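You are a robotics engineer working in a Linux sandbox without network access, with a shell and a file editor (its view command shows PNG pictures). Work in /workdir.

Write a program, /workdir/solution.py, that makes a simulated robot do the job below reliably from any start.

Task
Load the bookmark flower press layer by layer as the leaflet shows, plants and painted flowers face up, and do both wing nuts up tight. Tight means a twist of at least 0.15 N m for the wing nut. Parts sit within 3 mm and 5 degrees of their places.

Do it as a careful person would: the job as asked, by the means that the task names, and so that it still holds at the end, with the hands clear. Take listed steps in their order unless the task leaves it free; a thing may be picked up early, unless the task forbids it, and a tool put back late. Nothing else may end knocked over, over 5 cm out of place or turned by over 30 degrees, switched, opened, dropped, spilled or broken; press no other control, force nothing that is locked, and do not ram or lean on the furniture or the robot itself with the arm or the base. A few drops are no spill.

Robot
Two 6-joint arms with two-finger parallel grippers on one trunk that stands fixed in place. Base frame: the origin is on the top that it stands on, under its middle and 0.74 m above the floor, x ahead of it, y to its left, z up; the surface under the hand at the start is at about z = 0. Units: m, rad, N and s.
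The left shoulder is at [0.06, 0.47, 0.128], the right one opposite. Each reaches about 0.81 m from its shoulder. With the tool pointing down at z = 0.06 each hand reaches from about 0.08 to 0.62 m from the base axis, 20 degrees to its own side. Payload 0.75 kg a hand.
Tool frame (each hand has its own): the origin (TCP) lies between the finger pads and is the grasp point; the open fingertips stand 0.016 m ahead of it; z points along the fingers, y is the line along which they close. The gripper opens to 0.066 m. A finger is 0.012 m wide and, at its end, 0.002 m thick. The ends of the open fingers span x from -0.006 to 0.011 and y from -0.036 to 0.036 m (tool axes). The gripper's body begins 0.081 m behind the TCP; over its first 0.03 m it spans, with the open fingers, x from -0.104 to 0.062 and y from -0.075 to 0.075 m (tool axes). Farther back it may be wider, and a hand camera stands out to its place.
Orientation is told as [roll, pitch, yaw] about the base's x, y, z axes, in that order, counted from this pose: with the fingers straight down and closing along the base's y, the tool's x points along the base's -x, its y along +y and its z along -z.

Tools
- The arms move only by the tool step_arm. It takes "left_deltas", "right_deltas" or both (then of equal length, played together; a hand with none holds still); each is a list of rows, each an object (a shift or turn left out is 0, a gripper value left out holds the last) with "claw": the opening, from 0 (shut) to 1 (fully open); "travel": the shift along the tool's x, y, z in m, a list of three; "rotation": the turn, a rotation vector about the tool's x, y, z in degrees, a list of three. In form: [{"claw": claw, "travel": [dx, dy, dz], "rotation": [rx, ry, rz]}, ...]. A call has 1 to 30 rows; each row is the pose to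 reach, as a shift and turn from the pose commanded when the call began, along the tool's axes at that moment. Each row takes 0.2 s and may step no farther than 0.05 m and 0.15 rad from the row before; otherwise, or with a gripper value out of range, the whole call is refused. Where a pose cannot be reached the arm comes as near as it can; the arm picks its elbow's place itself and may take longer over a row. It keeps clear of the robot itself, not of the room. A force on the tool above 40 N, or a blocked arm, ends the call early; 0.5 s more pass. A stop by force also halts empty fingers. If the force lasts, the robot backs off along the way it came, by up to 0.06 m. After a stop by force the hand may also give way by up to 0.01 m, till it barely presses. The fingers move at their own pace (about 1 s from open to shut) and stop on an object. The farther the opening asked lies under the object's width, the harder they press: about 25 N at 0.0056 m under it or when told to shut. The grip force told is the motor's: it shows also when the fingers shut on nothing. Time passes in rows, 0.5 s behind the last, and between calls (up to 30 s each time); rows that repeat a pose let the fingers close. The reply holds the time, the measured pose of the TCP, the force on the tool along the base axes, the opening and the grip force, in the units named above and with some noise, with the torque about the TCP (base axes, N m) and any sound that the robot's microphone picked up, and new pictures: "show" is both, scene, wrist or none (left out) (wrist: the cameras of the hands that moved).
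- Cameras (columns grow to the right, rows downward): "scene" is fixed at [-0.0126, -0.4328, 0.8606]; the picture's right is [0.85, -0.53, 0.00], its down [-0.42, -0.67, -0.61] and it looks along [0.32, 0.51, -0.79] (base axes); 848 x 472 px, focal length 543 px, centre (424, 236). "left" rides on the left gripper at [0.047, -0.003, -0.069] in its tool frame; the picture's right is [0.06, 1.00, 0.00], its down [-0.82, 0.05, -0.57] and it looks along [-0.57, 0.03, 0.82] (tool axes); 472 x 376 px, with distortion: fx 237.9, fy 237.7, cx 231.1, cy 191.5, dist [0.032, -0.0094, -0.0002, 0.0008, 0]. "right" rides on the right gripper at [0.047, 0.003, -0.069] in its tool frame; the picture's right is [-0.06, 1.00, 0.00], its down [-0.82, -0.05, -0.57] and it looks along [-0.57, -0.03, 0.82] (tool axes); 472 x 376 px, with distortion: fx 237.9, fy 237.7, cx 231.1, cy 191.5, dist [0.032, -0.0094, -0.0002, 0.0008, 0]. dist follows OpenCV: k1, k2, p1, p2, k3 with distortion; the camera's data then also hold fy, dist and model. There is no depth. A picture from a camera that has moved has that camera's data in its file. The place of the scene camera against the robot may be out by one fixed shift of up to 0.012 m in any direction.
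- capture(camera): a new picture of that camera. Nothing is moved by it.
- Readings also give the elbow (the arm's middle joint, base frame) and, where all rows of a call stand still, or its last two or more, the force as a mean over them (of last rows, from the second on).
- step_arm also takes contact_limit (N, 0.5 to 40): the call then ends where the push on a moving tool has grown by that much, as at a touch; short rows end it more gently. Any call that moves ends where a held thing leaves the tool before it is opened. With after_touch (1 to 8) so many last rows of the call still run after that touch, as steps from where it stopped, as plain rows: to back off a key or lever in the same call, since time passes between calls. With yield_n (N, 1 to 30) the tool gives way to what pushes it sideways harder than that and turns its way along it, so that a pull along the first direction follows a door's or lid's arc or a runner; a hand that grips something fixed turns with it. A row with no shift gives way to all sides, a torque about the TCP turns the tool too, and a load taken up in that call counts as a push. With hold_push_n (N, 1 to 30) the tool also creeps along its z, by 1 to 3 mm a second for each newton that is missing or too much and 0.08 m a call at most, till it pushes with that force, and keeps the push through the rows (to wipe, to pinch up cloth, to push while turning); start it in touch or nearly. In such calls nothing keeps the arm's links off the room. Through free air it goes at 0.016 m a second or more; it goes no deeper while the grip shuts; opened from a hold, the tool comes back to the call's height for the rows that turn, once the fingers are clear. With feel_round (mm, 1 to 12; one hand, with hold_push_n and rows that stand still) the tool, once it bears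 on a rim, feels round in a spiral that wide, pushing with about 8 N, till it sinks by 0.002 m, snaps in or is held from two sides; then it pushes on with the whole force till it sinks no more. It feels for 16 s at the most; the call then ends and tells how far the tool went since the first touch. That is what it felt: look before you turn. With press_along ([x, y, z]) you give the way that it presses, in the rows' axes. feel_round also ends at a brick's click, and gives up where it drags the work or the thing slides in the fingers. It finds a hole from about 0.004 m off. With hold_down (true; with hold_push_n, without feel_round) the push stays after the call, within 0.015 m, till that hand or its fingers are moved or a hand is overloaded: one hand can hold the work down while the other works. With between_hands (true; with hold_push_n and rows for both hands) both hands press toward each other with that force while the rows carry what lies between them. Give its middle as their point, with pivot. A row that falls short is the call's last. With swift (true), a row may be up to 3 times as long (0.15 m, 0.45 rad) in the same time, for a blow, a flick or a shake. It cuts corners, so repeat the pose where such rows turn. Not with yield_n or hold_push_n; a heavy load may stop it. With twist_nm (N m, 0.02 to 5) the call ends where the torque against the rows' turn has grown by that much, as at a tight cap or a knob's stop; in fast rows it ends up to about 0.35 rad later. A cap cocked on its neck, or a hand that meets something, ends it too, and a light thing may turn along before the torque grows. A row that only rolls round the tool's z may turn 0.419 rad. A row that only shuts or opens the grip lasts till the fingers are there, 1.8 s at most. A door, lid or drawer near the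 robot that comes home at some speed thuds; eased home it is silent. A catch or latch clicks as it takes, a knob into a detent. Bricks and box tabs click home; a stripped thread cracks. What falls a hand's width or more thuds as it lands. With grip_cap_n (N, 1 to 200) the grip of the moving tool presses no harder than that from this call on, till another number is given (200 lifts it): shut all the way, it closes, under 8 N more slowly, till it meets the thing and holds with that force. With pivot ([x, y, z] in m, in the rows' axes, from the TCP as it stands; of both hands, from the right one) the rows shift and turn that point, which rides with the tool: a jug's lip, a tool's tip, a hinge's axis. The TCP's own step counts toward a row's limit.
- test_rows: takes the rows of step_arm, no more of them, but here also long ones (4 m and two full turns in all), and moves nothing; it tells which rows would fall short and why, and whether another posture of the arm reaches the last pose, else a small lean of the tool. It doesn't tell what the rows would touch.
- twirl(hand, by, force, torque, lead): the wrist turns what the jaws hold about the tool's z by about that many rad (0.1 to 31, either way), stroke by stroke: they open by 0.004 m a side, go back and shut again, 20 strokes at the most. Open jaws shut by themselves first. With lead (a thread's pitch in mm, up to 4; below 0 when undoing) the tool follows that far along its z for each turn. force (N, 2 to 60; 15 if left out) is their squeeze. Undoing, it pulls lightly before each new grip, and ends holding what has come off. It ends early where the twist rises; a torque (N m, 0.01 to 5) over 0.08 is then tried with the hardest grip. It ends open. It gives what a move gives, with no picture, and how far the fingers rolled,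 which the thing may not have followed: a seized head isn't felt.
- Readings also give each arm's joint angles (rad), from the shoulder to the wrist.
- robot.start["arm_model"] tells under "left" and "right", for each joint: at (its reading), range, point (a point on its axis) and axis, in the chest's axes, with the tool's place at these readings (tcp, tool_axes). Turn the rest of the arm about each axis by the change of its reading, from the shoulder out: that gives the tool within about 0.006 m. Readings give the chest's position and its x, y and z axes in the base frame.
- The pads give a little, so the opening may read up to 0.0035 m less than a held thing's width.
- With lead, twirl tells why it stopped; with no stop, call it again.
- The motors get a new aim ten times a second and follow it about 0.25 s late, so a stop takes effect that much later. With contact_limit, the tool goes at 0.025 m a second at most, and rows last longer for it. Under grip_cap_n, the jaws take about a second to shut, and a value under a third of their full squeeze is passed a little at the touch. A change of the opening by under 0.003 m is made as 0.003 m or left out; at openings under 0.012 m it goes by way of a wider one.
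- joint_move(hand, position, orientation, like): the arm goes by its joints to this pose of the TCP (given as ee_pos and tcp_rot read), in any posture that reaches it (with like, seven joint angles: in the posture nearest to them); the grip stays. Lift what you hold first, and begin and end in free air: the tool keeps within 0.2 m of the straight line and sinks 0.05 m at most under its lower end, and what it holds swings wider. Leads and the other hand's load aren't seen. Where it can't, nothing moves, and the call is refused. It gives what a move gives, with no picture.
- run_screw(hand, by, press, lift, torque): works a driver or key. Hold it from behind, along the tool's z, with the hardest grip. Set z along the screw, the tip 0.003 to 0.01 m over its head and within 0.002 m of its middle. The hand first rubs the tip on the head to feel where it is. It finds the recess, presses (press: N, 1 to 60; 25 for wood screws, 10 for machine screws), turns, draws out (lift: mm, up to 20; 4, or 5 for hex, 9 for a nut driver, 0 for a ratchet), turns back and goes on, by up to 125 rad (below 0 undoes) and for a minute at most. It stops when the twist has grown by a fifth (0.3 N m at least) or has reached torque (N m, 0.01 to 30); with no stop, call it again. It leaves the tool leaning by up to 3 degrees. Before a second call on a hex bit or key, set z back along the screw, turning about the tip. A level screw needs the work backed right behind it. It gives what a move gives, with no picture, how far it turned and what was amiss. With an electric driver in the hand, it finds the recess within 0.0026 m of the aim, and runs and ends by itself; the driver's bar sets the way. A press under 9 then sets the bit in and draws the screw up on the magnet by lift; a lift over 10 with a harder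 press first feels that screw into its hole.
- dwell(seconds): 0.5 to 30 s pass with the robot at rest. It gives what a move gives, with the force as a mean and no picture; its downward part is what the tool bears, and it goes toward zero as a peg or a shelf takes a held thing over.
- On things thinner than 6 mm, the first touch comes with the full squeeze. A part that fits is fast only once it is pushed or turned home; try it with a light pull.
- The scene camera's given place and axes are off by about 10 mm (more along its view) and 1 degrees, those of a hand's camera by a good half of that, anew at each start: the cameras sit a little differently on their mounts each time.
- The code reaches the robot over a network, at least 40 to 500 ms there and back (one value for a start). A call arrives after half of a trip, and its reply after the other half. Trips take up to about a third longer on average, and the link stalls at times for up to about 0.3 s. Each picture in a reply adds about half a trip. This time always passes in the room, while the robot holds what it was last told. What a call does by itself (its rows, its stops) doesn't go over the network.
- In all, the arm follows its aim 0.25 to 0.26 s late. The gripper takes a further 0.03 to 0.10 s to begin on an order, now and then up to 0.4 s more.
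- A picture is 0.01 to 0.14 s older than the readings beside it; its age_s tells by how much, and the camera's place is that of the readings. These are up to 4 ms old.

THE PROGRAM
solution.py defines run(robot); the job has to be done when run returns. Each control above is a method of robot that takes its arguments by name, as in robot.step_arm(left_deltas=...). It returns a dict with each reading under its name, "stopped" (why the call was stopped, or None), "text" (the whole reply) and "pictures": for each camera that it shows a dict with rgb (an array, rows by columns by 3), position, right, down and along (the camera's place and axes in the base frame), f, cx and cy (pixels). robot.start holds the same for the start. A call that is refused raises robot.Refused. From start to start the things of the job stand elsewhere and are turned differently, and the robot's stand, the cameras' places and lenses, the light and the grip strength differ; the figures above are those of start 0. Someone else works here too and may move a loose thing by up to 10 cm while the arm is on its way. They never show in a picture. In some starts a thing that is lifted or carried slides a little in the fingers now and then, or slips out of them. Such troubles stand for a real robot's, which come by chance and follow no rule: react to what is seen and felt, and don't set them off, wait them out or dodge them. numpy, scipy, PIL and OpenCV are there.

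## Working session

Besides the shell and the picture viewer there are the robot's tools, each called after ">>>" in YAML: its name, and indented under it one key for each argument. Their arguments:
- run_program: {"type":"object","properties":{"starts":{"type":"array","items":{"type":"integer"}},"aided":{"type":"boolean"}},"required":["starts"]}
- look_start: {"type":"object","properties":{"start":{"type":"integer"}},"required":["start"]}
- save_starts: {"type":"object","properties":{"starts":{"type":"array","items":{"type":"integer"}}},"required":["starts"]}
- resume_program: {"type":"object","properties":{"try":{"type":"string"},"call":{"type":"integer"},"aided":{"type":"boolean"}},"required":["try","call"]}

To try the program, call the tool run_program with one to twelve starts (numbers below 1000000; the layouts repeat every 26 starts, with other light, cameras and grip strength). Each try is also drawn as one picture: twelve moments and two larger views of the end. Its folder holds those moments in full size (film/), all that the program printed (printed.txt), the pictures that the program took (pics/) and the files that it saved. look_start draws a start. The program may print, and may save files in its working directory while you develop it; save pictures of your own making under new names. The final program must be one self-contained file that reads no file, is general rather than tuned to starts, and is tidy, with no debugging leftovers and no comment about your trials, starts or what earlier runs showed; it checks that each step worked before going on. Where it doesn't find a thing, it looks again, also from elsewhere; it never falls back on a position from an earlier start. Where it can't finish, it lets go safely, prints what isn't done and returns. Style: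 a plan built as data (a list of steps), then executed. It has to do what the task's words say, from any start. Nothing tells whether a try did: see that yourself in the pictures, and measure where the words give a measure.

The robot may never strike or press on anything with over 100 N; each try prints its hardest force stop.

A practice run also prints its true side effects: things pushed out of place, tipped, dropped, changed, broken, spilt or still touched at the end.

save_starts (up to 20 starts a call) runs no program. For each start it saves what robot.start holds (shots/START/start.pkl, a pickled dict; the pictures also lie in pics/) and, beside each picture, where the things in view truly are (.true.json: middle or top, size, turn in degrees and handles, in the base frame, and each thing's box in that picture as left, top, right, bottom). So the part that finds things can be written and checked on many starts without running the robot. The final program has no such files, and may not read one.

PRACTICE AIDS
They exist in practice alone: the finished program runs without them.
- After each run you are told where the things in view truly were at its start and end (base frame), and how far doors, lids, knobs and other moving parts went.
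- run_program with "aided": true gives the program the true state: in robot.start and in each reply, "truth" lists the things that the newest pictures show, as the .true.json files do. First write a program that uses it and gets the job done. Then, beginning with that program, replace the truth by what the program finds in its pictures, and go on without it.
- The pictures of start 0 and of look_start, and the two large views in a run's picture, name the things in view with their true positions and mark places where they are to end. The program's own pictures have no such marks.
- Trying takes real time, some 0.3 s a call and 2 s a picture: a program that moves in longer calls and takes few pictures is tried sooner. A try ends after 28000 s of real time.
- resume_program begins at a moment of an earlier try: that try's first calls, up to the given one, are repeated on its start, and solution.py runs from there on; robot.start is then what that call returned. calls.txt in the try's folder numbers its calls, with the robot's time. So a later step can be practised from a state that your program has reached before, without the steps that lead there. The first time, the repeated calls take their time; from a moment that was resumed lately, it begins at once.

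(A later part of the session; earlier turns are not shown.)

```bash
cd /workdir; cat src/n_nuts.py src/o_screw.py src/z_main.py
```

```text
# ---------------------------------------------------------------- standing the wing nuts up

class NutHandler(Loader):
    """Fetches a wing nut; one that lies on its side is first stood up, so that it can be taken from above."""

    WIDTH, OPENING = 0.0327, 0.045
    LEANS = np.radians([-38, -30, -15, 0, 15, 30, 38, 46])
    HEADINGS = np.radians(np.arange(0, 360, 30))
    SPOTS = [(x, side * y) for side in (-1, 1) for x, y in
             ((-0.11, 0.08), (-0.11, 0.125), (-0.135, 0.1), (-0.08, 0.135), (0.07, 0.11), (0.08, 0.05))]

    def own_arm(self, end):
        return next(arm for arm in self.arms if arm.side == end)

    def measure_nut(self, end):
        """Looks closely and from two sides at the nut that lies handiest for this end, and gives it."""
        for _ in range(6):
            part = max(self.known('wing nut'), key=lambda nut: end * nut.pose[1, 3] + (nut.pose[2, 2] > 0.9))
            self.parts.remove(part)
            choices = []
            for arm, heading in itertools.product(self.arms, self.HEADINGS):
                over = flat_frame(*part.middle, heading)
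                looks = [over @ tool_at((0.015, 0, 0.05), 0.0, lean) for lean in (-0.3, 0.25)]
                cost = sum(self.strain(arm, look, self.OPENING) for look in looks) + 0.3 * (arm not in self.busy)
                choices.append((cost + 0.1 * abs(wrap(heading + arm.side)), arm, looks))
            cost, arm, looks = min(choices, key=lambda choice: choice[0])
            if cost == np.inf:
                raise Trouble('a wing nut lies where no hand can get over it')
            self.use(arm)
            sightings = []
            for look in looks:
                seen = self.note(arm.over_to(look, claw=self.OPENING), 'wing nut')
                sightings += [new for new in seen if np.linalg.norm((new.middle - part.middle)[:2]) < 0.025][:1]
                if not sightings:
                    break
            if len(sightings) == 2:
                nut = sightings[1]
                nut.views = [sighting.view for sighting in sightings]
                pose, share = fit_nut(nut.views, [guess for s in sightings for guess in [s.pose] + s.guesses[:4]])
                trace('nut', pose[:3, 3] * 1e3, 'axis', pose[:3, 2], 'wings', pose[:3, 0], '%.2f' % share)
                if share > 0.55:
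                    nut.pose = pose
                    return nut
        raise Trouble('the wing nut is not to be made out')

    def tip_grasp(self, arm, pose, flip, lean):
        """The grasp across the ends of both wings, with the fingers clear of the floor."""
        slope = np.arcsin(flip * pose[2, 0])
        askew = np.clip(slope, -0.25, 0.25) * (abs(pose[2, 2]) < 0.9)
        over = flat_frame(*apply(pose, [0, 0, NUT.GRIP_HEIGHT]), yaw_of(pose) - flip * np.pi / 2)
        over = over @ frame(turn([slope - askew, 0, 0])) @ frame(None, (0, 0, -self.WIDTH / 2 * abs(np.sin(askew))))
        if pose[2, 2] > 0.9 and lean == 0:
            deep, shallow = np.array([0, 0, TIP - 0.007]), np.array([0, 0, TIP - 0.004])
        else:
            deep, shallow = np.array([0.003, 0, TIP - 0.006]), np.array([0.003 + 0.005 * np.sign(lean), 0, TIP])
        for point in np.linspace(deep, shallow, 13):
            tool = over @ tool_at((0, 0, 0), 0.0, lean) @ frame(None, -point)
            if headroom(apply(tool, finger_points(self.WIDTH + 0.004, [0, 0.004]))) > 0.0004:
                break
        grasp = Grasp(arm, tool, pose, self.WIDTH, self.OPENING, 150 * max(0.0, point[2] - TIP + 0.002))
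        grasp.lean, grasp.flip = lean, flip
        return grasp

    def nut_grasps(self, nut):
        """The grasps of a nut that can be made, the easiest first."""
        view = nut.view.copy()
        NUT.hide(view, nut.pose, 2)
        grasps = []
        for arm, flip, lean in itertools.product(self.arms, (1, -1), self.LEANS):
            grasp = self.tip_grasp(arm, nut.pose, flip, lean)
            grasp.cost += self.strain(arm, grasp.tool, grasp.opening, nut) + 0.1 * (arm not in self.busy)
            if grasp.cost < np.inf and arm.slack(shifted(grasp.tool, [0, 0, 0.09])) > 0.05:
                grasp.cost += 4 * cluttered(view, apply(grasp.tool, finger_points(grasp.opening, [0, 0.004])))
                grasps.append(grasp)
        return sorted(grasps, key=lambda grasp: grasp.cost)

    @staticmethod
    def standing_lean(held):
        """The lean of the tool at which the nut in its fingers is upright."""
        return float(np.arctan2(-held[0, 2], -held[2, 2]))

    @staticmethod
    def set_down_pose(held, spot, heading, lean, gap):
        """The tool's pose with the held nut, or else the fingers, just over a spot of the mat."""
        tool = tool_at((0, 0, 0), heading, lean)
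        lowest = apply(tool, np.vstack([apply(held, NUT.points), finger_points(gap, [0])]))[:, 2].min()
        middle = apply(tool @ held, NUT.MIDDLE)
        return shifted(tool, [spot[0] - middle[0], spot[1] - middle[1], MAT_TOP + 0.0003 - lowest])

    def set_downs(self, grasp, nut, end, tilt):
        """The places where a nut can be put down at this tilt and be taken on from, the easiest first."""
        arm = grasp.arm
        wanted = wrap(self.standing_lean(grasp.held) + tilt)
        lean = float(np.clip(wanted, self.LEANS[0], self.LEANS[-1]))
        if abs(wanted - lean) > 0.4:
            return []
        others = [block for block in self.blocks(arm, nut)]
        places = []
        for spot, heading in itertools.product(self.spots, self.HEADINGS):
            if min(block.distance(np.array([[*spot, 0.015]])) for block in others) < 0.03:
                continue
            tool = self.set_down_pose(grasp.held, spot, heading, lean, self.WIDTH)
            cost = 4 * abs(wanted - lean) + self.strain(arm, tool, self.OPENING, nut)
            if cost == np.inf:
                continue
            if tilt == 0:
                onward = [(self.own_arm(end), tool_at((*spot, 0.028), heading + yaw)) for yaw in (0, np.pi)]
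            else:
                lying = tool @ frame(turn([0, lean - wanted, 0])) @ grasp.held
                lying[:3, 3] += [*spot, MAT_TOP + 0.007] - apply(lying, NUT.MIDDLE)
                onward = [(arm, way.tool) for flip in (1, -1) for steep in self.LEANS[[0, -1]]
                          for way in [self.tip_grasp(arm, lying, flip, steep)]
                          if abs(self.standing_lean(way.held)) < 1.0]
            cost += min((self.strain(hand, pose, self.OPENING, nut) for hand, pose in onward), default=np.inf)
            if cost < np.inf:
                places.append((cost + 0.1 * abs(wrap(yaw_of(tool) - yaw_of(grasp.tool))), spot, heading, lean))
        return sorted(places)

    def plan_shift(self, nut, grasps, end):
        """The grasp and the tilt for putting a nut down upright or, failing that, on its side in a handier way."""
        for tilts in ((0,), (np.pi / 2, -np.pi / 2)):
            options = []
            for grasp, tilt in itertools.product(grasps, tilts):
                wanted = wrap(self.standing_lean(grasp.held) + tilt)
                beyond = abs(wanted - np.clip(wanted, self.LEANS[0], self.LEANS[-1]))
                options.append((grasp.cost + 4 * beyond + 0.2 * abs(wanted), grasp, tilt))
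            for _, grasp, tilt in sorted(options, key=lambda option: option[0])[:6]:
                if self.set_downs(grasp, nut, end, tilt):
                    return grasp, tilt
        raise Trouble('a wing nut lies where no hand can take it')

    def take_nut(self, nut, grasp, force):
        """Picks the nut up; tells whether it was still where it had been measured."""
        arm = grasp.arm
        self.use(arm)
        self.parts.remove(nut)
        view = arm.over_to(shifted(grasp.tool, [0, 0, 0.03]), claw=grasp.opening)
        if fit_outline([view], NUT, nut.pose, 0.3 * NUT_SPREAD, (4, 3, 2, 2))[1] < 0.5:
            self.note(view, 'wing nut')
            return False
        pose, _, _ = fit_outline([view], NUT, nut.pose, np.array([0.002] * 2 + [0.0005] + [0.02] * 3), (4, 3, 2, 2))
        trace('take nut', arm.hand, 'lean', np.degrees(grasp.lean), 'moved', difference(pose, nut.pose) * 1e3, 'grip', apply(grasp.held, [0, 0, NUT.GRIP_HEIGHT]) * 1e3, grasp.cost)
        grasp.tool = pose @ inverse(grasp.held)
        self.close_on(grasp, force)
        self.carried = grasp
        self.see_held(grasp, NUT, arm.go_and_look(shifted(arm.pose, [0, 0, 0.025]), pace=0.008))
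        return True

    def put_nut_down(self, grasp, end, tilt):
        arm = grasp.arm
        for _ in range(5):
            places = self.set_downs(grasp, None, end, tilt) or self.set_downs(grasp, None, end, np.pi / 2) \
                or self.set_downs(grasp, None, end, -np.pi / 2)
            if not places:
                break
            cost, spot, heading, lean = places[0]
            trace('set down', spot, np.degrees([heading, lean, self.standing_lean(grasp.held), tilt]), cost)
            view = arm.over_to(shifted(self.set_down_pose(grasp.held, spot, heading, lean, self.WIDTH), [0, 0, 0.03]))
            self.see_held(grasp, NUT, view)
            NUT.hide(view, view.tool @ grasp.held)
            around = np.vstack([radius * circle(24)[0] for radius in (0.008, 0.016, 0.024)]) + [*spot, MAT_TOP]
            if cluttered(view, around) > 0.08:
                self.spots.remove(spot)
                continue
            tool = self.set_down_pose(grasp.held, spot, heading, lean, self.WIDTH)
            arm.go(shifted(tool, [0, 0, 0.001]), pace=0.005)
            arm.settle(tool, [apply(grasp.held, NUT.MIDDLE)], (0.003, 0.0005, 0.05), tries=6)
            self.carried = None
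            arm.grip(self.WIDTH + 0.006)
            arm.grip(self.OPENING)
            self.note(arm.go_and_look(shifted(arm.pose, [0, 0, 0.04]), pace=0.008), 'wing nut')
            return
        raise Trouble('there is no free spot for the wing nut')

    def fetch_nut(self, end):
        """Ends with a nut held upright, from above, by the arm on that side."""
        self.spots = list(self.SPOTS)
        for _ in range(8):
            nut = self.measure_nut(end)
            grasps = self.nut_grasps(nut)
            ready = [grasp for grasp in grasps if grasp.arm.side == end and grasp.lean == 0 and grasp.cost < 1.0]
            if ready and nut.pose[2, 2] > 0.98:
                if self.take_nut(nut, ready[0], 15):
                    return ready[0]
                continue
            grasp, tilt = self.plan_shift(nut, grasps, end)
            if self.take_nut(nut, grasp, 10):
                self.put_nut_down(grasp, end, tilt)
        raise Trouble('the wing nut does not come to stand upright')


# ---------------------------------------------------------------- doing the wing nuts up

class Fastener(NutHandler):
    """Starts a wing nut on its bolt, then runs it down and tightens it while the other hand holds the press.

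    A grip on the wings' ends twists out too early, so the fingers stand between the wings and push their faces.
    """

    PUSH_GAP, CLEAR_GAP, FINGER_MIDDLE, PUSH_ANGLE = 0.018, 0.043, 0.002, 0.75
    TOOL_OVER_NUT = 0.0208
    ROLLS = (-2.6, 2.6)
    PITCH = 0.001
    SNUG, TIGHT = 0.12, 0.42

    def over_bolt(self, arm, end, roll):
        """The tool straight down over a bolt, with its last joint at this angle."""
        place = (*self.bolt(end)[:2], 0.09)
        joints = arm.joints_for(tool_at(place, 0.0))
        if joints is None:
            raise Trouble(f'the {arm.hand} hand cannot reach its bolt')
        joints[5] = arm.clockwise * roll
        return tool_at(place, yaw_of(arm.pose_at(joints)) + np.pi)

    def start_nut(self, grasp, end):
        """Sets a held nut on its bolt, gives it most of a turn and lets go; gives its pose."""
        arm = grasp.arm

        def tool(bottom):
            over = self.over_bolt(arm, end, self.ROLLS[0])
            return shifted(over, np.r_[self.bolt(end)[:2], bottom] - apply(over, grasp.held[:3, 3]))

        for _ in range(5):
            view = arm.over_to(tool(BOLT_TOP + 0.035))
            self.see_held(grasp, NUT, view)
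            NUT.hide(view, view.tool @ grasp.held)
            if not self.see_press(view):
                raise Trouble('the press is not where it was')
            self.see_held(grasp, NUT, arm.go_and_look(tool(BOLT_TOP + 0.007), pace=0.008))
            for _ in range(3):
                mouths = apply(grasp.held, NUT.mouths())
                arm.settle(tool(BOLT_TOP), mouths, (0.0005, 0.0015, 0.025), above=0.004)
                if self.see_held(grasp, NUT, arm.look()) < 0.0006:
                    break
            arm.dip(mouths, BOLT_TOP - 0.002)
            self.see_held(grasp, NUT, arm.look())
            nut = arm.pose @ grasp.held
            trace('dipped', (nut[:3, 3] - self.bolt(end)) * 1e3, nut[:2, 2] * 1e3, arm.force)
            if nut[2, 3] < BOLT_TOP - 0.0008:
                self.carried = None
                self.nuts[end] = inverse(self.press) @ nut
                self.see_held(grasp, NUT, arm.look(arm.roll_to(self.ROLLS[1], 0.25, show=True)))
                nut = arm.pose @ grasp.held
                trace('started', (nut[:3, 3] - self.bolt(end)) * 1e3, nut[:2, 2] * 1e3, arm.force)
                arm.bear_down(0.0)
                arm.grip(self.CLEAR_GAP)
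                return flat_frame(*nut[:3, 3], yaw_of(nut))
            arm.rise(arm.pose[2, 3] + 0.012, pace=0.004)
        raise Trouble('the wing nut does not go onto its bolt')

    def steady_press(self, end):
        """The hand on the other side takes the top board by its end."""
        arm = self.own_arm(-end)
        top = shifted(self.press, [0, 0, self.stack_top - BASE_TOP]) @ flat_frame(0, 0, 0, (end < 0) * np.pi)
        tools = [top @ tool_at((-0.075, 0, -0.009), 0.0, lean) @ frame(None, (-0.003, 0, 0.004 - TIP))
                 for lean in (0.75, 0.6, 0.45)]
        tool = min(tools, key=lambda pose: self.strain(arm, pose, FULL_GAP, 'press'))
        self.busy.add(arm)
        before = self.press
        if not self.see_press(arm.over_to(shifted(tool, [0, 0, 0.035]), claw=FULL_GAP)):
            raise Trouble('the press is not where it was')
        moved = self.press @ inverse(before)
        self.close_on(Grasp(arm, moved @ tool, moved @ top, 2 * BOARD.half[1], FULL_GAP), 25)
        arm.bear_down(0.015)
        return arm

    def see_nut_on_bolt(self, views, guess):
        """The pose of a nut that stands on a bolt."""
        spread = np.array([0.002, 0.002, 0.002 if len(views) > 1 else 0.0007, 0.004, 0.004, 0.15])
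        turned = [guess @ flat_frame(0, 0, 0, yaw) for yaw in np.arange(0, np.pi, 0.1)]
        fits = [fit_outline(views, NUT, first, spread, (4, 3, 2, 2))[:2]
                for first in (guess, NUT.slide(views[-1], turned, 25))]
        pose, share = max(fits, key=lambda fit: fit[1])
        trace('on bolt', pose[:3, 3] * 1e3, '%.0f' % np.degrees(yaw_of(pose)), 'off %.0f' % np.degrees(wrap(yaw_of(pose) - yaw_of(guess), np.pi)), '%.2f %.2f' % (fits[0][1], fits[1][1]))
        if share < 0.5:
            raise Trouble('the wing nut does not stand on its bolt')
        return flat_frame(*pose[:3, 3], yaw_of(pose))

    def straddle(self, arm, nut, home):
        """Winds the open hand back and brings the fingers in between the wings; gives the nut's pose.

        The hand stands a little toward home, so that the strokes do not walk the press away.
        """
        first = arm.look()
        nut = self.see_nut_on_bolt([first], nut)
        roll = self.ROLLS[0] + (arm.roll + yaw_of(arm.pose) - yaw_of(nut) - self.ROLLS[0]) % np.pi
        nut = self.see_nut_on_bolt([first, arm.look(arm.roll_to(roll, 0.39, hold=3, show=True))], nut)
        heading = yaw_of(arm.pose) + np.pi + wrap(yaw_of(nut) - yaw_of(arm.pose), np.pi)
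        pull = 0.7 * (home - nut[:2, 3])
        pull *= min(1.0, 0.0017 / max(np.linalg.norm(pull), 1e-9))
        tool = tool_at(nut[:3, 3] + [*pull, self.TOOL_OVER_NUT], heading) @ frame(None, (-self.FINGER_MIDDLE, 0, 0))
        arm.settle(tool, [(0, 0, 0.009)], (0.001, 0.0015, 0.04), tries=10)
        arm.grip(self.PUSH_GAP)
        return nut

    def pushed(self, arm, nut):
        """Where the fingers have pushed a nut to."""
        yaw = yaw_of(arm.pose) + self.PUSH_ANGLE
        turned = (yaw_of(nut) - yaw) % np.pi
        return flat_frame(*nut[:2, 3], nut[2, 3] - self.PITCH * turned / (2 * np.pi), yaw)

    def spin(self, arm, pace):
        """One stroke; tells whether the nut has come to bear."""
        try:
            arm.swivel(self.ROLLS[1] - arm.roll, self.FINGER_MIDDLE, pace, twist_nm=self.SNUG)
        except Trouble as trouble:
            trace('spin', str(trouble))
            return True
        return arm.twist > self.SNUG + 0.05

    def wrench(self, arm):
        """Turns on in small steps till the twist is reached; gives the twist that the nut has borne twice."""
        twists = [0.0, 0.0]
        while min(twists[-2:]) < self.TIGHT and len(twists) < 20 and arm.roll < 2.9:
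            arm.swivel(0.03 if twists[-1] < self.TIGHT else 0.002, self.FINGER_MIDDLE, 0.015)
            twists.append(arm.twist)
            trace('wrench', 'roll %.3f' % arm.roll, 'lag', (arm.aim - arm.joints) * 1e3, 'twist %.2f' % arm.twist, 'gap %.1f' % (arm.gap * 1e3), arm.force)
        return min(twists[-2:])

    def run_down(self, arm, nut):
        """Turns a started nut till it is tight; gives its pose and the twist."""
        seat, home = self.stack_top + WASHER.height, nut[:2, 3]
        for _ in range(30):
            nut = self.straddle(arm, nut, home)
            bears = self.spin(arm, 0.135 if nut[2, 3] > seat + 0.0012 else 0.06)
            trace('stroke', 'roll %.3f' % arm.roll, 'lag', (arm.aim - arm.joints) * 1e3, 'twist %.2f' % arm.twist, 'gap %.1f' % (arm.gap * 1e3), arm.force)
            twist = self.wrench(arm) if bears else 0.0
            nut = self.pushed(arm, nut)
            arm.roll_to(arm.roll - 0.05, 0.1, hold=0)
            arm.grip(self.CLEAR_GAP)
            show_truth('nut', 'base')
            if twist >= self.TIGHT:
                return self.see_nut_on_bolt([arm.look()], nut), twist
        raise Trouble('the wing nut does not come tight')

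    def return_to_nut(self, end):
        """Brings the open hand down round a nut that is on its bolt already; gives the nut's pose."""
        arm, over = self.own_arm(end), self.over_bolt(self.own_arm(end), end, 0.0)
        self.use(arm)
        views = [arm.over_to(shifted(over, [0, 0, 0.025]), claw=self.CLEAR_GAP)]
        views.append(arm.look(arm.roll_to(self.ROLLS[1], 0.39, hold=3, show=True)))
        nut = self.see_nut_on_bolt(views, self.press @ self.nuts.pop(end))
        arm.go(frame(arm.pose[:3, :3], nut[:3, 3] + [0, 0, self.TOOL_OVER_NUT]), pace=0.006)
        return nut

    def let_go(self):
        """Opens both hands where they are and lifts them clear."""
        for arm in self.arms:
            arm.bear_down(0.0)
            arm.grip(FULL_GAP)
        for arm in self.arms:
            arm.rise(TRAVEL_HEIGHT + 0.01, pace=0.015)

    def fasten(self, end):
        """Does the wing nut at this end up tight, fetching it first if it is not on its bolt yet."""
        arm = self.own_arm(end)
        self.find_press()
        if end in self.nuts:
            nut = self.return_to_nut(end)
        else:
            nut = self.start_nut(self.fetch_nut(end), end)
            nut = self.see_nut_on_bolt([arm.look()], nut)
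        self.nuts[end] = inverse(self.press) @ nut
        self.steady_press(end)
        nut, twist = self.run_down(arm, nut)
        self.let_go()
        self.see_press(arm.look())
        self.nuts[end] = inverse(self.press) @ nut
        print(f'the {arm.hand} wing nut is tight with {twist:.2f} N m')


# ---------------------------------------------------------------- the job

RIGHT, LEFT = -1, 1

PLAN = [
    ('lay', 'card', 0),
    ('lay', 'pansy sheet', 0),
    ('lay', 'blotter', 0),
    ('lay', 'card', 0),
    ('lay', 'fern sheet', 0),
    ('lay', 'blotter', 0),
    ('lay', 'top board', 0),
    ('lay', 'washer', RIGHT),
    ('lay', 'washer', LEFT),
    ('fasten', 'wing nut', RIGHT),
    ('fasten', 'wing nut', LEFT),
    ('fasten', 'wing nut', RIGHT),
]


class Job(Fastener):
    """Carries the steps out, and takes a step up again after a mishap."""

    TRIES = 5

    def free_hands(self):
        """Puts down what is still held, then opens the hands and lifts them."""
        grasp, self.carried = self.carried, None
        if grasp is not None and grasp.arm.gap > grasp.width - 0.005:
            self.put_back(grasp)
        self.let_go()

    def carry_out(self, action, kind, end):
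        for attempt in range(self.TRIES):
            try:
                if attempt:
                    self.free_hands()
                    self.parts = []
                    self.look_at_press(end)
                return self.lay(kind, end) if action == 'lay' else self.fasten(end)
            except Trouble as trouble:
                trace('TROUBLE', trouble)
                show_truth('')
                print(f'{kind}: {trouble}')
        raise Trouble(f'the {kind} did not go into its place')


def run(robot):
    job = Job(robot)
    left = list(PLAN)
    try:
        job.calibrate()
        while left:
            trace('=== STEP', left[0])
            job.carry_out(*left[0])
            show_truth('press', left[0][1])
            left.pop(0)
            save_state(job, len(PLAN) - len(left))
    except Trouble as trouble:
        print(f'Stopped, since {trouble}. Not done:', ', '.join(f'{action} {kind}' for action, kind, _ in left))
    try:
        job.free_hands()
        for arm in job.arms:
            job.rest(arm)
    except Trouble as trouble:
        print(f'The hands may not be clear: {trouble}')
```

```bash
cd /workdir; cat src/f_find.py src/g_room.py src/e_nut.py src/w_debug.py
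```

```text
# ---------------------------------------------------------------- finding parts

SHAPES = {'card': STRIP, 'pansy sheet': STRIP, 'blotter': STRIP, 'fern sheet': STRIP,
          'top board': BOARD, 'base': BASE, 'washer': WASHER, 'wing nut': NUT}
RAIL_TOP = 0.017
ON_MAT = np.array([0.01, 0.01, 1e-5, 1e-4, 1e-4, 0.1])


class Part:
    """A thing that was seen: what it is, its pose over the mat, and the picture that showed it."""

    def __init__(self, kind, pose, view, guesses=()):
        self.kind, self.pose, self.view, self.guesses = kind, pose, view, list(guesses)
        self.shape = SHAPES[kind]

    @property
    def middle(self):
        return apply(self.pose, np.mean(self.shape.box, 0))


def materials(rgb):
    """Masks of what the colours may be made of."""
    shape = rgb.shape[:-1]
    hsv = cv2.cvtColor(np.asarray(rgb, np.float32).reshape(-1, 1, 3) / 255, cv2.COLOR_RGB2HSV).reshape(*shape, 3)
    hue, colour, light = hsv[..., 0], hsv[..., 1], hsv[..., 2]

    def hues(low, high):
        return (hue - low) % 360 < high - low

    return {'ground': is_mat(rgb) | (is_table(rgb) & (colour > 0.1) & (colour < 0.4)),
            'wood': hues(20, 42) & (colour > 0.28) & (colour < 0.7) & (light > 0.3),
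            'pink': hues(310, 370) & (colour > 0.14) & (colour < 0.42) & (light > 0.45),
            'white': (colour < 0.15) & (light > 0.55),
            'grey': (colour < 0.22) & (light > 0.25),
            'green': hues(75, 150) & (colour > 0.28),
            'violet': hues(250, 345) & (colour > 0.42) & (light > 0.3),
            'brass': hues(39, 68) & (colour > 0.62) & (light > 0.14),
            'paint': (hues(-15, 14) | hues(45, 65)) & (colour > 0.6) & (light > 0.4)}


class TopView:
    """A picture laid out flat at one height, as seen from above."""

    def __init__(self, view, z, step, reach):
        height = view.pose[2, 3] - z
        self.middle = view.pose[:2, 3] + 0.8 * height * view.pose[:2, 2]
        self.step, self.size = step, 2 * int(min(reach, 2.2 * height) / step)
        self.spots = self.place(np.stack(np.meshgrid(*[np.arange(self.size)] * 2), -1))
        points = np.concatenate([self.spots, np.full((self.size, self.size, 1), z)], -1)
        pixels = view.project(points).astype(np.float32)
        self.rgb = cv2.remap(view.rgb, pixels[..., 0], pixels[..., 1], cv2.INTER_LINEAR)
        self.clear = view.clear(pixels) & (apply(inverse(view.pose), points)[..., 2] > 0.02)
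        self.clear &= np.linalg.norm(self.spots - view.pose[:2, 3], axis=-1) < 2.6 * height

    def place(self, cells):
        return self.middle + (np.asarray(cells) - self.size / 2) * self.step

    def oblongs(self, evidence, half):
        """Places and yaws of oblongs of this size; evidence is above zero on them and below it on the ground."""
        image = np.dstack([evidence, np.maximum(evidence, 0)]).astype(np.float32) * self.clear[..., None]
        inner = tuple(int(n) | 1 for n in 2 * half / self.step)
        outer = tuple(n + 2 * int(0.008 / self.step) for n in inner)
        best, yaws = np.zeros(evidence.shape, np.float32), np.zeros(evidence.shape)
        for yaw in range(0, 180, 5):
            matrix = cv2.getRotationMatrix2D((self.size / 2, self.size / 2), yaw, 1)
            turned = cv2.warpAffine(image, matrix, evidence.shape)
            inside = cv2.boxFilter(turned, -1, inner, normalize=False, borderType=cv2.BORDER_CONSTANT)
            around = cv2.boxFilter(turned[..., 1], -1, outer, normalize=False, borderType=cv2.BORDER_CONSTANT)
            score = (inside[..., 0] - 1.5 * (around - inside[..., 1])) / np.prod(inner)
            score = cv2.warpAffine(score, matrix, evidence.shape, flags=cv2.WARP_INVERSE_MAP | cv2.INTER_LINEAR)
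            yaws[score > best] = np.radians(yaw)
            best = np.maximum(best, score)
        found = []
        while best.max() > 0.25 and len(found) < 5:
            at = np.unravel_index(best.argmax(), best.shape)
            found.append((*self.spots[at], yaws[at]))
            local = (self.spots - self.spots[at]) @ turn([0, 0, yaws[at]])[:2, :2]
            best[(np.abs(local) < half * [1.7, 1.5]).all(-1)] = 0
        return found


def shares_on(view, points):
    """How much of the points shows, and the shares of the materials there."""
    pixels = view.project(points)
    shown = view.clear(pixels) & (apply(inverse(view.pose), points)[:, 2] > 0.02)
    masks = materials(sample(view.rgb, pixels))
    return shown.mean(), {name: (mask & shown).sum() / max(shown.sum(), 1) for name, mask in masks.items()}


def slab_kind(view, pose):
    """What a slab is, told by its face; None where too little of it shows."""
    shown, share = shares_on(view, apply(pose, STRIP.face()))
    if shown < 0.5:
        return None
    if share['pink'] > 0.75:
        return 'blotter'
    if share['white'] > 0.35 and max(share['green'], share['violet']) > 0.04:
        return 'fern sheet' if share['green'] > share['violet'] else 'pansy sheet'
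    if share['wood'] > 0.5 and share['paint'] > 0.05:
        return 'top board'
    return 'card' if share['wood'] > 0.8 else None


def has_bolts(view, pose, stack_top):
    """Whether a slab at this pose has the bolts standing on it."""
    press = flat_frame(*pose[:2, 3], BASE_TOP, yaw_of(pose))
    looks = [shares_on(view, apply(press, shaft)) for shaft in Bolts(stack_top).shafts()]
    return any(shown > 0.5 and share['grey'] > 0.6 for shown, share in looks)


def fit_lying(views, shape, guess):
    """The pose of a flat part that lies still, laid level where it is so, and the share of its outline that fits."""
    pose, share, cover = fit_outline(views, shape, guess, np.array([0.01, 0.01, 0.008, 0.08, 0.08, 0.1]))
    levels = np.array([RAIL_TOP, MAT_TOP, 0.0]) + shape.height
    level = levels[np.abs(levels - pose[2, 3]).argmin()]
    if abs(level - pose[2, 3]) < 0.002 + 3 * np.sqrt(cover[2, 2]):
        eye = views[0].pose[:3, 3]
        middle = eye + (pose[:3, 3] - eye) * (level - eye[2]) / (pose[2, 3] - eye[2])
        flat, flat_share, _ = fit_outline(views, shape, flat_frame(*middle, yaw_of(pose)),
                                          np.array([0.005, 0.005, 1e-5, 1e-4, 1e-4, 0.05]), (5, 3, 2, 1.5))
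        if flat_share > share - 0.08:
            return flat, flat_share
    return pose, share


def slab_guesses(view, z):
    above = TopView(view, z, 0.002, 0.42)
    masks = materials(above.rgb)
    faces = (masks['wood'] | masks['paint'], masks['pink'], masks['white'] | masks['green'] | masks['violet'])
    return [flat_frame(x, y, z, yaw) for face in faces
            for x, y, yaw in above.oblongs(1.0 * face - (masks['ground'] & ~face), STRIP.half + 0.001)]


def find_slabs(view):
    """The boards and sheets that lie loose in a picture."""
    parts = []
    for guess in slab_guesses(view, 0.02):
        kind = slab_kind(view, guess)
        if kind is None:
            continue
        pose, share = fit_lying([view], SHAPES[kind], guess)
        if share > 0.6 and -0.002 < pose[2, 3] < 0.06 and slab_kind(view, pose) == kind:
            parts.append(Part(kind, pose, view))
    return parts


def find_presses(view, kind, stack_top):
    """The poses at which a picture shows the press with this kind of layer on top."""
    for guess in slab_guesses(view, stack_top):
        if slab_kind(view, guess) == ('card' if kind == 'base' else kind):
            pose, share, _ = fit_outline([view], SHAPES[kind], guess, ON_MAT)
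            if share > 0.5 and has_bolts(view, pose, stack_top):
                yield flat_frame(*pose[:2, 3], BASE_TOP, np.pi / 2 + wrap(yaw_of(pose) - np.pi / 2, np.pi))


def find_washers(view):
    above = TopView(view, RAIL_TOP, 0.001, 0.25)
    grey = np.float32(materials(above.rgb)['grey'] & ~is_table(above.rgb) & above.clear)
    radius = np.hypot(*np.meshgrid(*[np.arange(-16, 17)] * 2))
    face, around = (radius > 4) & (radius < 8.6), (radius > 12) & (radius < 16)
    score = cv2.filter2D(grey, -1, np.float32(face / face.sum() - around / around.sum()))
    parts = []
    for _ in range(6):
        at = np.unravel_index(score.argmax(), score.shape)
        if score[at] < 0.55:
            break
        score[np.linalg.norm(above.spots - above.spots[at], axis=-1) < 0.015] = 0
        pose, share = fit_lying([view], WASHER, flat_frame(*above.spots[at], RAIL_TOP, 0))
        if share > 0.6 and -0.004 < pose[2, 3] < 0.06:
            parts.append(Part('washer', pose, view))
    return parts


NUT_SPREAD = np.array([0.006, 0.006, 0.006, 0.3, 0.3, 0.3])


def brass_blobs(view):
    """For each patch of brass its pixels: as they are, and with the pale glare that adjoins them."""
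    soft = cv2.GaussianBlur(view.rgb, (0, 0), 0.7)
    brass = materials(soft)['brass'] & (view.hidden == 0)
    patches, count = ndimage.label(ndimage.binary_dilation(brass, iterations=2))
    warm, _ = ndimage.label(brass | ((brassiness(soft) > 0.2) & (view.hidden == 0)))
    for number in range(1, count + 1):
        patch = brass & (patches == number)
        if patch.sum() >= 15:
            yield [np.argwhere(mask)[:, ::-1].astype(float) for mask in (patch, np.isin(warm, warm[patch]))]


def fit_nut(views, guesses):
    """The best of the fits from these guesses: the pose and the share of its outline that fits."""
    fits = [fit_outline(views, NUT, guess, NUT_SPREAD, (6, 4, 3, 2, 2))[:2] for guess in guesses]
    return max(fits, key=lambda fit: fit[1], default=(None, 0.0))


def is_brass(view, pose):
    """Whether the picture is brass-coloured where a nut at this pose would show."""
    colours = view.rgb[(NUT.mask(view, pose) > 0) & (view.hidden == 0)]
    yellow = (colours[:, 1] - colours[:, 2] > 0.645 * (colours[:, 0] - colours[:, 2])) & (brassiness(colours) > 0.2)
    return len(colours) > 20 and yellow.mean() > 0.45


def find_nuts(view, z=MAT_TOP + 0.004):
    parts = []
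    for blobs in brass_blobs(view):
        if np.linalg.norm(view.on_level(blobs[0].mean(0), z) - view.pose[:3, 3]) < 0.42:
            guesses = [guess for blob in blobs for guess in NUT.guesses(view, blob, z, 4)]
            pose, share = fit_nut([view], guesses)
            if share > 0.55 and is_brass(view, pose):
                parts.append((share, Part('wing nut', pose, view, guesses)))
    parts = [part for _, part in sorted(parts, key=lambda found: -found[0])]
    return [part for rank, part in enumerate(parts)
            if all(np.linalg.norm(part.middle - better.middle) > 0.015 for better in parts[:rank])]


# ---------------------------------------------------------------- keeping clear

def box_points(low, high, step):
    """Points over the faces of a box."""
    axes = [np.linspace(a, b, int(np.ceil((b - a) / step)) + 1) for a, b in zip(low, high)]
    points = np.stack(np.meshgrid(*axes), -1).reshape(-1, 3)
    return points[(np.isclose(points, low) | np.isclose(points, high)).any(1)]


BODY = np.vstack([box_points((-0.036, -0.075, -0.111), (0.036, 0.075, -0.081), 0.02),
                  box_points((0.035, -0.016, -0.095), (0.064, 0.016, -0.06), 0.02),
                  box_points((-0.118, -0.026, -0.16), (-0.04, 0.026, -0.1), 0.02),
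                  box_points((-0.04, -0.04, -0.24), (0.04, 0.04, -0.111), 0.03)])


def finger_points(gap, depths=(0, 0.004, 0.008, 0.014, 0.021, 0.03, 0.04, 0.05, 0.065, 0.08)):
    """Points over both fingers at these distances from their ends, in the tool's frame."""
    return np.array([(x, side * (gap / 2 + y), TIP - depth) for depth in depths for side in (-1, 1)
                     for x in np.linspace(max(-0.002 - 0.35 * depth, -0.022), min(0.0085 + 0.19 * depth, 0.022), 3)
                     for y in (0, min(0.002 + 0.49 * depth, 0.025))])


class Block:
    """A box to keep clear of."""

    def __init__(self, pose, low, high):
        self.back = inverse(pose @ frame(None, (np.array(low) + high) / 2))
        self.half = (np.array(high) - low) / 2

    def distance(self, points):
        beyond = np.abs(apply(self.back, points)) - self.half
        return float((np.linalg.norm(np.maximum(beyond, 0), axis=1) + np.minimum(beyond.max(1), 0)).min())


def floor_under(points):
    return np.where((np.abs(points[..., :2]) < MAT_HALF + 0.001).all(-1), MAT_TOP, 0.0)


def headroom(points):
    return float((points[:, 2] - floor_under(points)).min())


def cluttered(view, points):
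    """The share of the points at which the picture shows something other than bare mat or table."""
    pixels = view.project(points)
    colours = sample(cv2.medianBlur(view.rgb, 5), pixels)
    taken = ~materials(colours)['ground'] & (colours.max(1) > 45) & (blueness(colours) < 0.12)
    return float((taken & view.clear(pixels)).mean())


LEAFLET = Block(frame(turn([0, np.radians(20), 0]), (MAT_HALF[0] + 0.002, 0, 0)), (0, -0.23, 0), (0.1, 0.23, 0.3))


def brassiness(rgb):
    return (rgb[..., 0] - rgb[..., 2]) / (rgb[..., 0] + rgb[..., 2] + 20.0)


def like_nut(rgb):
    """From 0 to 1: how like brass a colour is, be it in the light or dark and greenish where it mirrors the room."""
    red, green = rgb[..., 0] - rgb[..., 2], rgb[..., 1] - rgb[..., 2]
    deep = np.clip(10 * green / (rgb[..., 1] + rgb[..., 2] + 12) - 0.9, 0, 1)
    return deep * np.clip((green - 0.58 * red) / (0.1 * np.abs(red) + 1), 0.15, 1)


class WingNut:
    """A hub with two wings. Its frame: the middle of the hub's underside, x along the wings, z up the bore."""

    HUB = np.array([(6.4, 0.0), (6.75, 0.4), (6.75, 7.2), (6.4, 7.6)]) / 1000
    WING = np.array([(5.4, 2.0), (10.95, 2.95), (16.35, 8.9), (16.3, 14.7), (13.1, 16.55), (8.8, 13.75), (5.4, 7.85)]) / 1000
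    THICKNESS = 0.003
    MIDDLE = np.array([0.0, 0.0, 0.008])
    GRIP_HEIGHT = 0.0118
    half, height, holes = np.array([0.00675, 0.01635]), 0.0166, np.zeros((1, 3))

    def __init__(self):
        wing = np.array([(x, side * self.THICKNESS / 2, z) for x, z in self.WING for side in (-1, 1)])
        self.pieces = [np.vstack([circle(20)[0] * radius + [0, 0, z] for radius, z in self.HUB]), wing, wing * [-1, 1, 1]]
        self.points = np.vstack(self.pieces)
        self.box = self.points.min(0), self.points.max(0)
        self.turns = Rotation.random(3000, random_state=0).as_matrix()
        self.widths = np.array([((self.points - self.MIDDLE) @ way.T @ circle(24)[0].T).max(0) for way in self.turns])

    def mouths(self):
        return self.holes

    def guesses(self, view, blob, z, count):
        """Poses at this height in which the nut would be as wide in all directions as a blob of pixels."""
        middle = view.on_level(blob.mean(0), z)
        sight = middle - view.pose[:3, 3]
        across = unit(np.cross(view.pose[:3, 1], sight))
        axes = np.c_[across, np.cross(unit(sight), across), unit(sight)]
        rays = view.rays(blob) @ view.pose[:3, :3].T @ axes
        ring = circle(24)[0]
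        errors = (rays / rays[:, 2:] @ ring.T).max(0) * np.linalg.norm(sight) - self.widths
        shifts = errors @ ring / 12
        errors -= shifts @ ring.T + 0.7 * errors.mean(1, keepdims=True)
        misses, poses = errors.std(1), []
        while len(poses) < count and misses.min() < 0.0015:
            best = misses.argmin()
            poses.append(frame(axes @ self.turns[best], middle + axes @ shifts[best]) @ frame(None, -self.MIDDLE))
            alike = (self.turns * self.turns[best]).sum(1)
            misses[(np.abs(alike[:, 0]) > 0.9) & (alike[:, 2] > 0.9)] = np.inf
        return poses

    def outlines(self, view, pose):
        """For each convex piece the corners of its outline: as points of the nut, and as pixels."""
        seen = inverse(view.pose) @ pose
        for piece in self.pieces:
            pixels = view.pixels(apply(seen, piece))
            order = cv2.convexHull(pixels.astype(np.float32), returnPoints=False)[:, 0]
            yield piece[order], pixels[order]

    def hide(self, view, pose, margin=3):
        for _, pixels in self.outlines(view, pose):
            view.hide(pixels, margin)

    def mask(self, view, pose):
        inside = np.zeros_like(view.hidden)
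        for _, pixels in self.outlines(view, pose):
            cv2.fillPoly(inside, [np.round(np.clip(pixels, -3000, 3000)).astype(np.int32)], 1)
        return inside

    def slide(self, view, poses, reach):
        """The pose, slid level by up to reach pixels, in which the nut best covers what looks like brass."""
        brass = np.float32(like_nut(cv2.GaussianBlur(view.rgb, (0, 0), 1.0)) * (view.hidden == 0))
        brass = np.pad(brass, reach)
        best = (-np.inf, poses[0])
        for pose in poses:
            inside = self.mask(view, pose)
            around = cv2.dilate(inside, np.ones((11, 11), np.uint8))
            if inside.sum() > 20:
                x, y, width, height = cv2.boundingRect(around)
                pattern = np.float32(inside / inside.sum() - (around - inside) / (around - inside).sum())
                scores = cv2.matchTemplate(brass[y:y + height + 2 * reach, x:x + width + 2 * reach],
                                           pattern[y:y + height, x:x + width], cv2.TM_CCORR)
                shift = np.array(np.unravel_index(scores.argmax(), scores.shape))[::-1] - reach
                middle = apply(pose, self.MIDDLE)
                if scores.max() > best[0]:
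                    best = scores.max(), shifted(pose, view.on_level(view.project(middle) + shift, middle[2]) - middle)
        return best[1]

    def find(self, view, pose, reach):
        if apply(inverse(view.pose) @ pose, self.points)[:, 2].min() < 0.02:
            return NO_EDGES
        pieces = []
        for corners, pixels in self.outlines(view, pose):
            runs = np.roll(pixels, -1, 0) - pixels
            marks = np.r_[0, np.cumsum(np.linalg.norm(runs, axis=1))]
            steps = np.linspace(0, marks[-1], 40, endpoint=False) + marks[-1] / 80
            points = np.stack([np.interp(steps, marks, np.r_[column, column[0]]) for column in corners.T], 1)
            normals = unit(runs[:, ::-1] * [1, -1])
            pieces.append((points, normals[np.searchsorted(marks, steps) - 1], normals, (normals * pixels).sum(1)))
        points, normals = (np.vstack([piece[k] for piece in pieces]) for k in (0, 1))
        pixels = view.project(apply(pose, points))
        shown = view.clear(pixels + 2 * normals) & view.clear(pixels - 2 * normals)
        for _, _, sides, levels in pieces:
            shown &= ((pixels + 1.5 * normals) @ sides.T - levels).max(1) > 0.7
        if shown.sum() < 12:
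            return NO_EDGES
        spots, rise = find_edges(view.rgb, pixels[shown], normals[shown], reach,
                                 lambda colours: 0.05 + like_nut(colours), lambda colours: 1.1 - like_nut(colours))
        return points[shown], spots, normals[shown], np.clip(rise / 8, 0, 1) * (rise > 2)


NUT = WingNut()


DEBUG = {'calls': 0, 'log': None, 'views': 0, 'time': 0}


def trace(*words, view=None):
    if DEBUG.get('offline'):
        return
    if DEBUG['log'] is None:
        DEBUG['log'] = open('trace.txt', 'w', buffering=1)
        os.makedirs('views', exist_ok=True)
    text = ' '.join(np.array2string(w, precision=1 if np.abs(w).max() > 0.9 else 3, suppress_small=True, max_line_width=300)
                    if isinstance(w, np.ndarray) and w.size else str(w) for w in words)
    if view is not None:
        DEBUG['views'] += 1
        view.number = DEBUG['views']
        state = dict(view.__dict__, rgb=view.rgb.astype(np.uint8), hidden=np.packbits(view.hidden))
        pickle.dump(state, open('views/%03d.pkl' % DEBUG['views'], 'wb'))
        text = 'v%d ' % DEBUG['views'] + text
    DEBUG['log'].write('c%d t%.0f %s\n' % (DEBUG['calls'], DEBUG['time'], text))


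def record(control, arguments, reply):
    DEBUG['calls'] += 1
    DEBUG['time'] = reply.get('time', 0)
    if 'truth' in reply:
        DEBUG['truth'] = reply['truth']
    plain = ('_ee_pos', '_tcp_rot', '_contact_force', '_torque', '_finger_gap', '_grip_force', '_joint angles', '_elbow',
             'chest ', 'time:', 'joints allow', 'pictures', '_mean force', 'truth', 'taken')
    extra = [line for line in reply['text'].split('\n') if line and not any(p in line[:30] for p in plain)]
    if extra or reply['stopped']:
        trace('NOTE', control, reply['stopped'], extra)


def show_truth(*names):
    for t in DEBUG.get('truth', []):
        if any(n in t['name'] for n in names):
            trace('   TRUTH', t['name'], t['centre'], t.get('yaw'), t.get('tilt'), {k: v for k, v in t.items() if k not in ('name', 'centre', 'yaw', 'tilt', 'size', 'box', 'foot_top_z')} or '')


class _Saver(pickle.Pickler):
    def persistent_id(self, obj):
        if obj is self.robot:
            return 'robot'
        for name, value in globals().items():
            if value is obj and name.isupper() and not isinstance(obj, (int, float, str, tuple, list, dict, np.ndarray)):
                return name
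        if isinstance(obj, type) and globals().get(obj.__name__) is obj and obj.__name__ != 'Rotation':
            return obj.__name__
        return None


def save_state(job, label):
    with open('state_%s.pkl' % label, 'wb') as file:
        saver = _Saver(file)
        saver.robot = job.rig.robot
        saver.dump((DEBUG['calls'], job))
    trace('STATE', label, 'saved at call', DEBUG['calls'])


def load_state(robot, path):
    class Loader_(pickle.Unpickler):
        def persistent_load(self, name):
            return robot if name == 'robot' else globals()[name]
    DEBUG['calls'], job = Loader_(open(path, 'rb')).load()
    return job


def trace_joints(arm, rows):
    if DEBUG.get('offline'):
        return
    if 'jlog' not in DEBUG:
        DEBUG['jlog'] = open('joints.txt', 'w', buffering=1)
    last = DEBUG.get('last' + arm.hand, (arm.aim, arm.joints))
    DEBUG['last' + arm.hand] = (arm.aim.copy(), arm.joints.copy())
    f = lambda v: ' '.join('%6.1f' % x for x in v * 1e3)
    DEBUG['jlog'].write('c%d %s n%d daim %s | dq %s | lag %s | sag %s | gap %.1f F %s\n' % (DEBUG['calls'], arm.hand[0], len(rows), f(arm.aim - last[0]), f(arm.joints - last[1]), f(arm.aim - arm.joints), f(arm.sag), arm.gap * 1e3, arm.force))
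```

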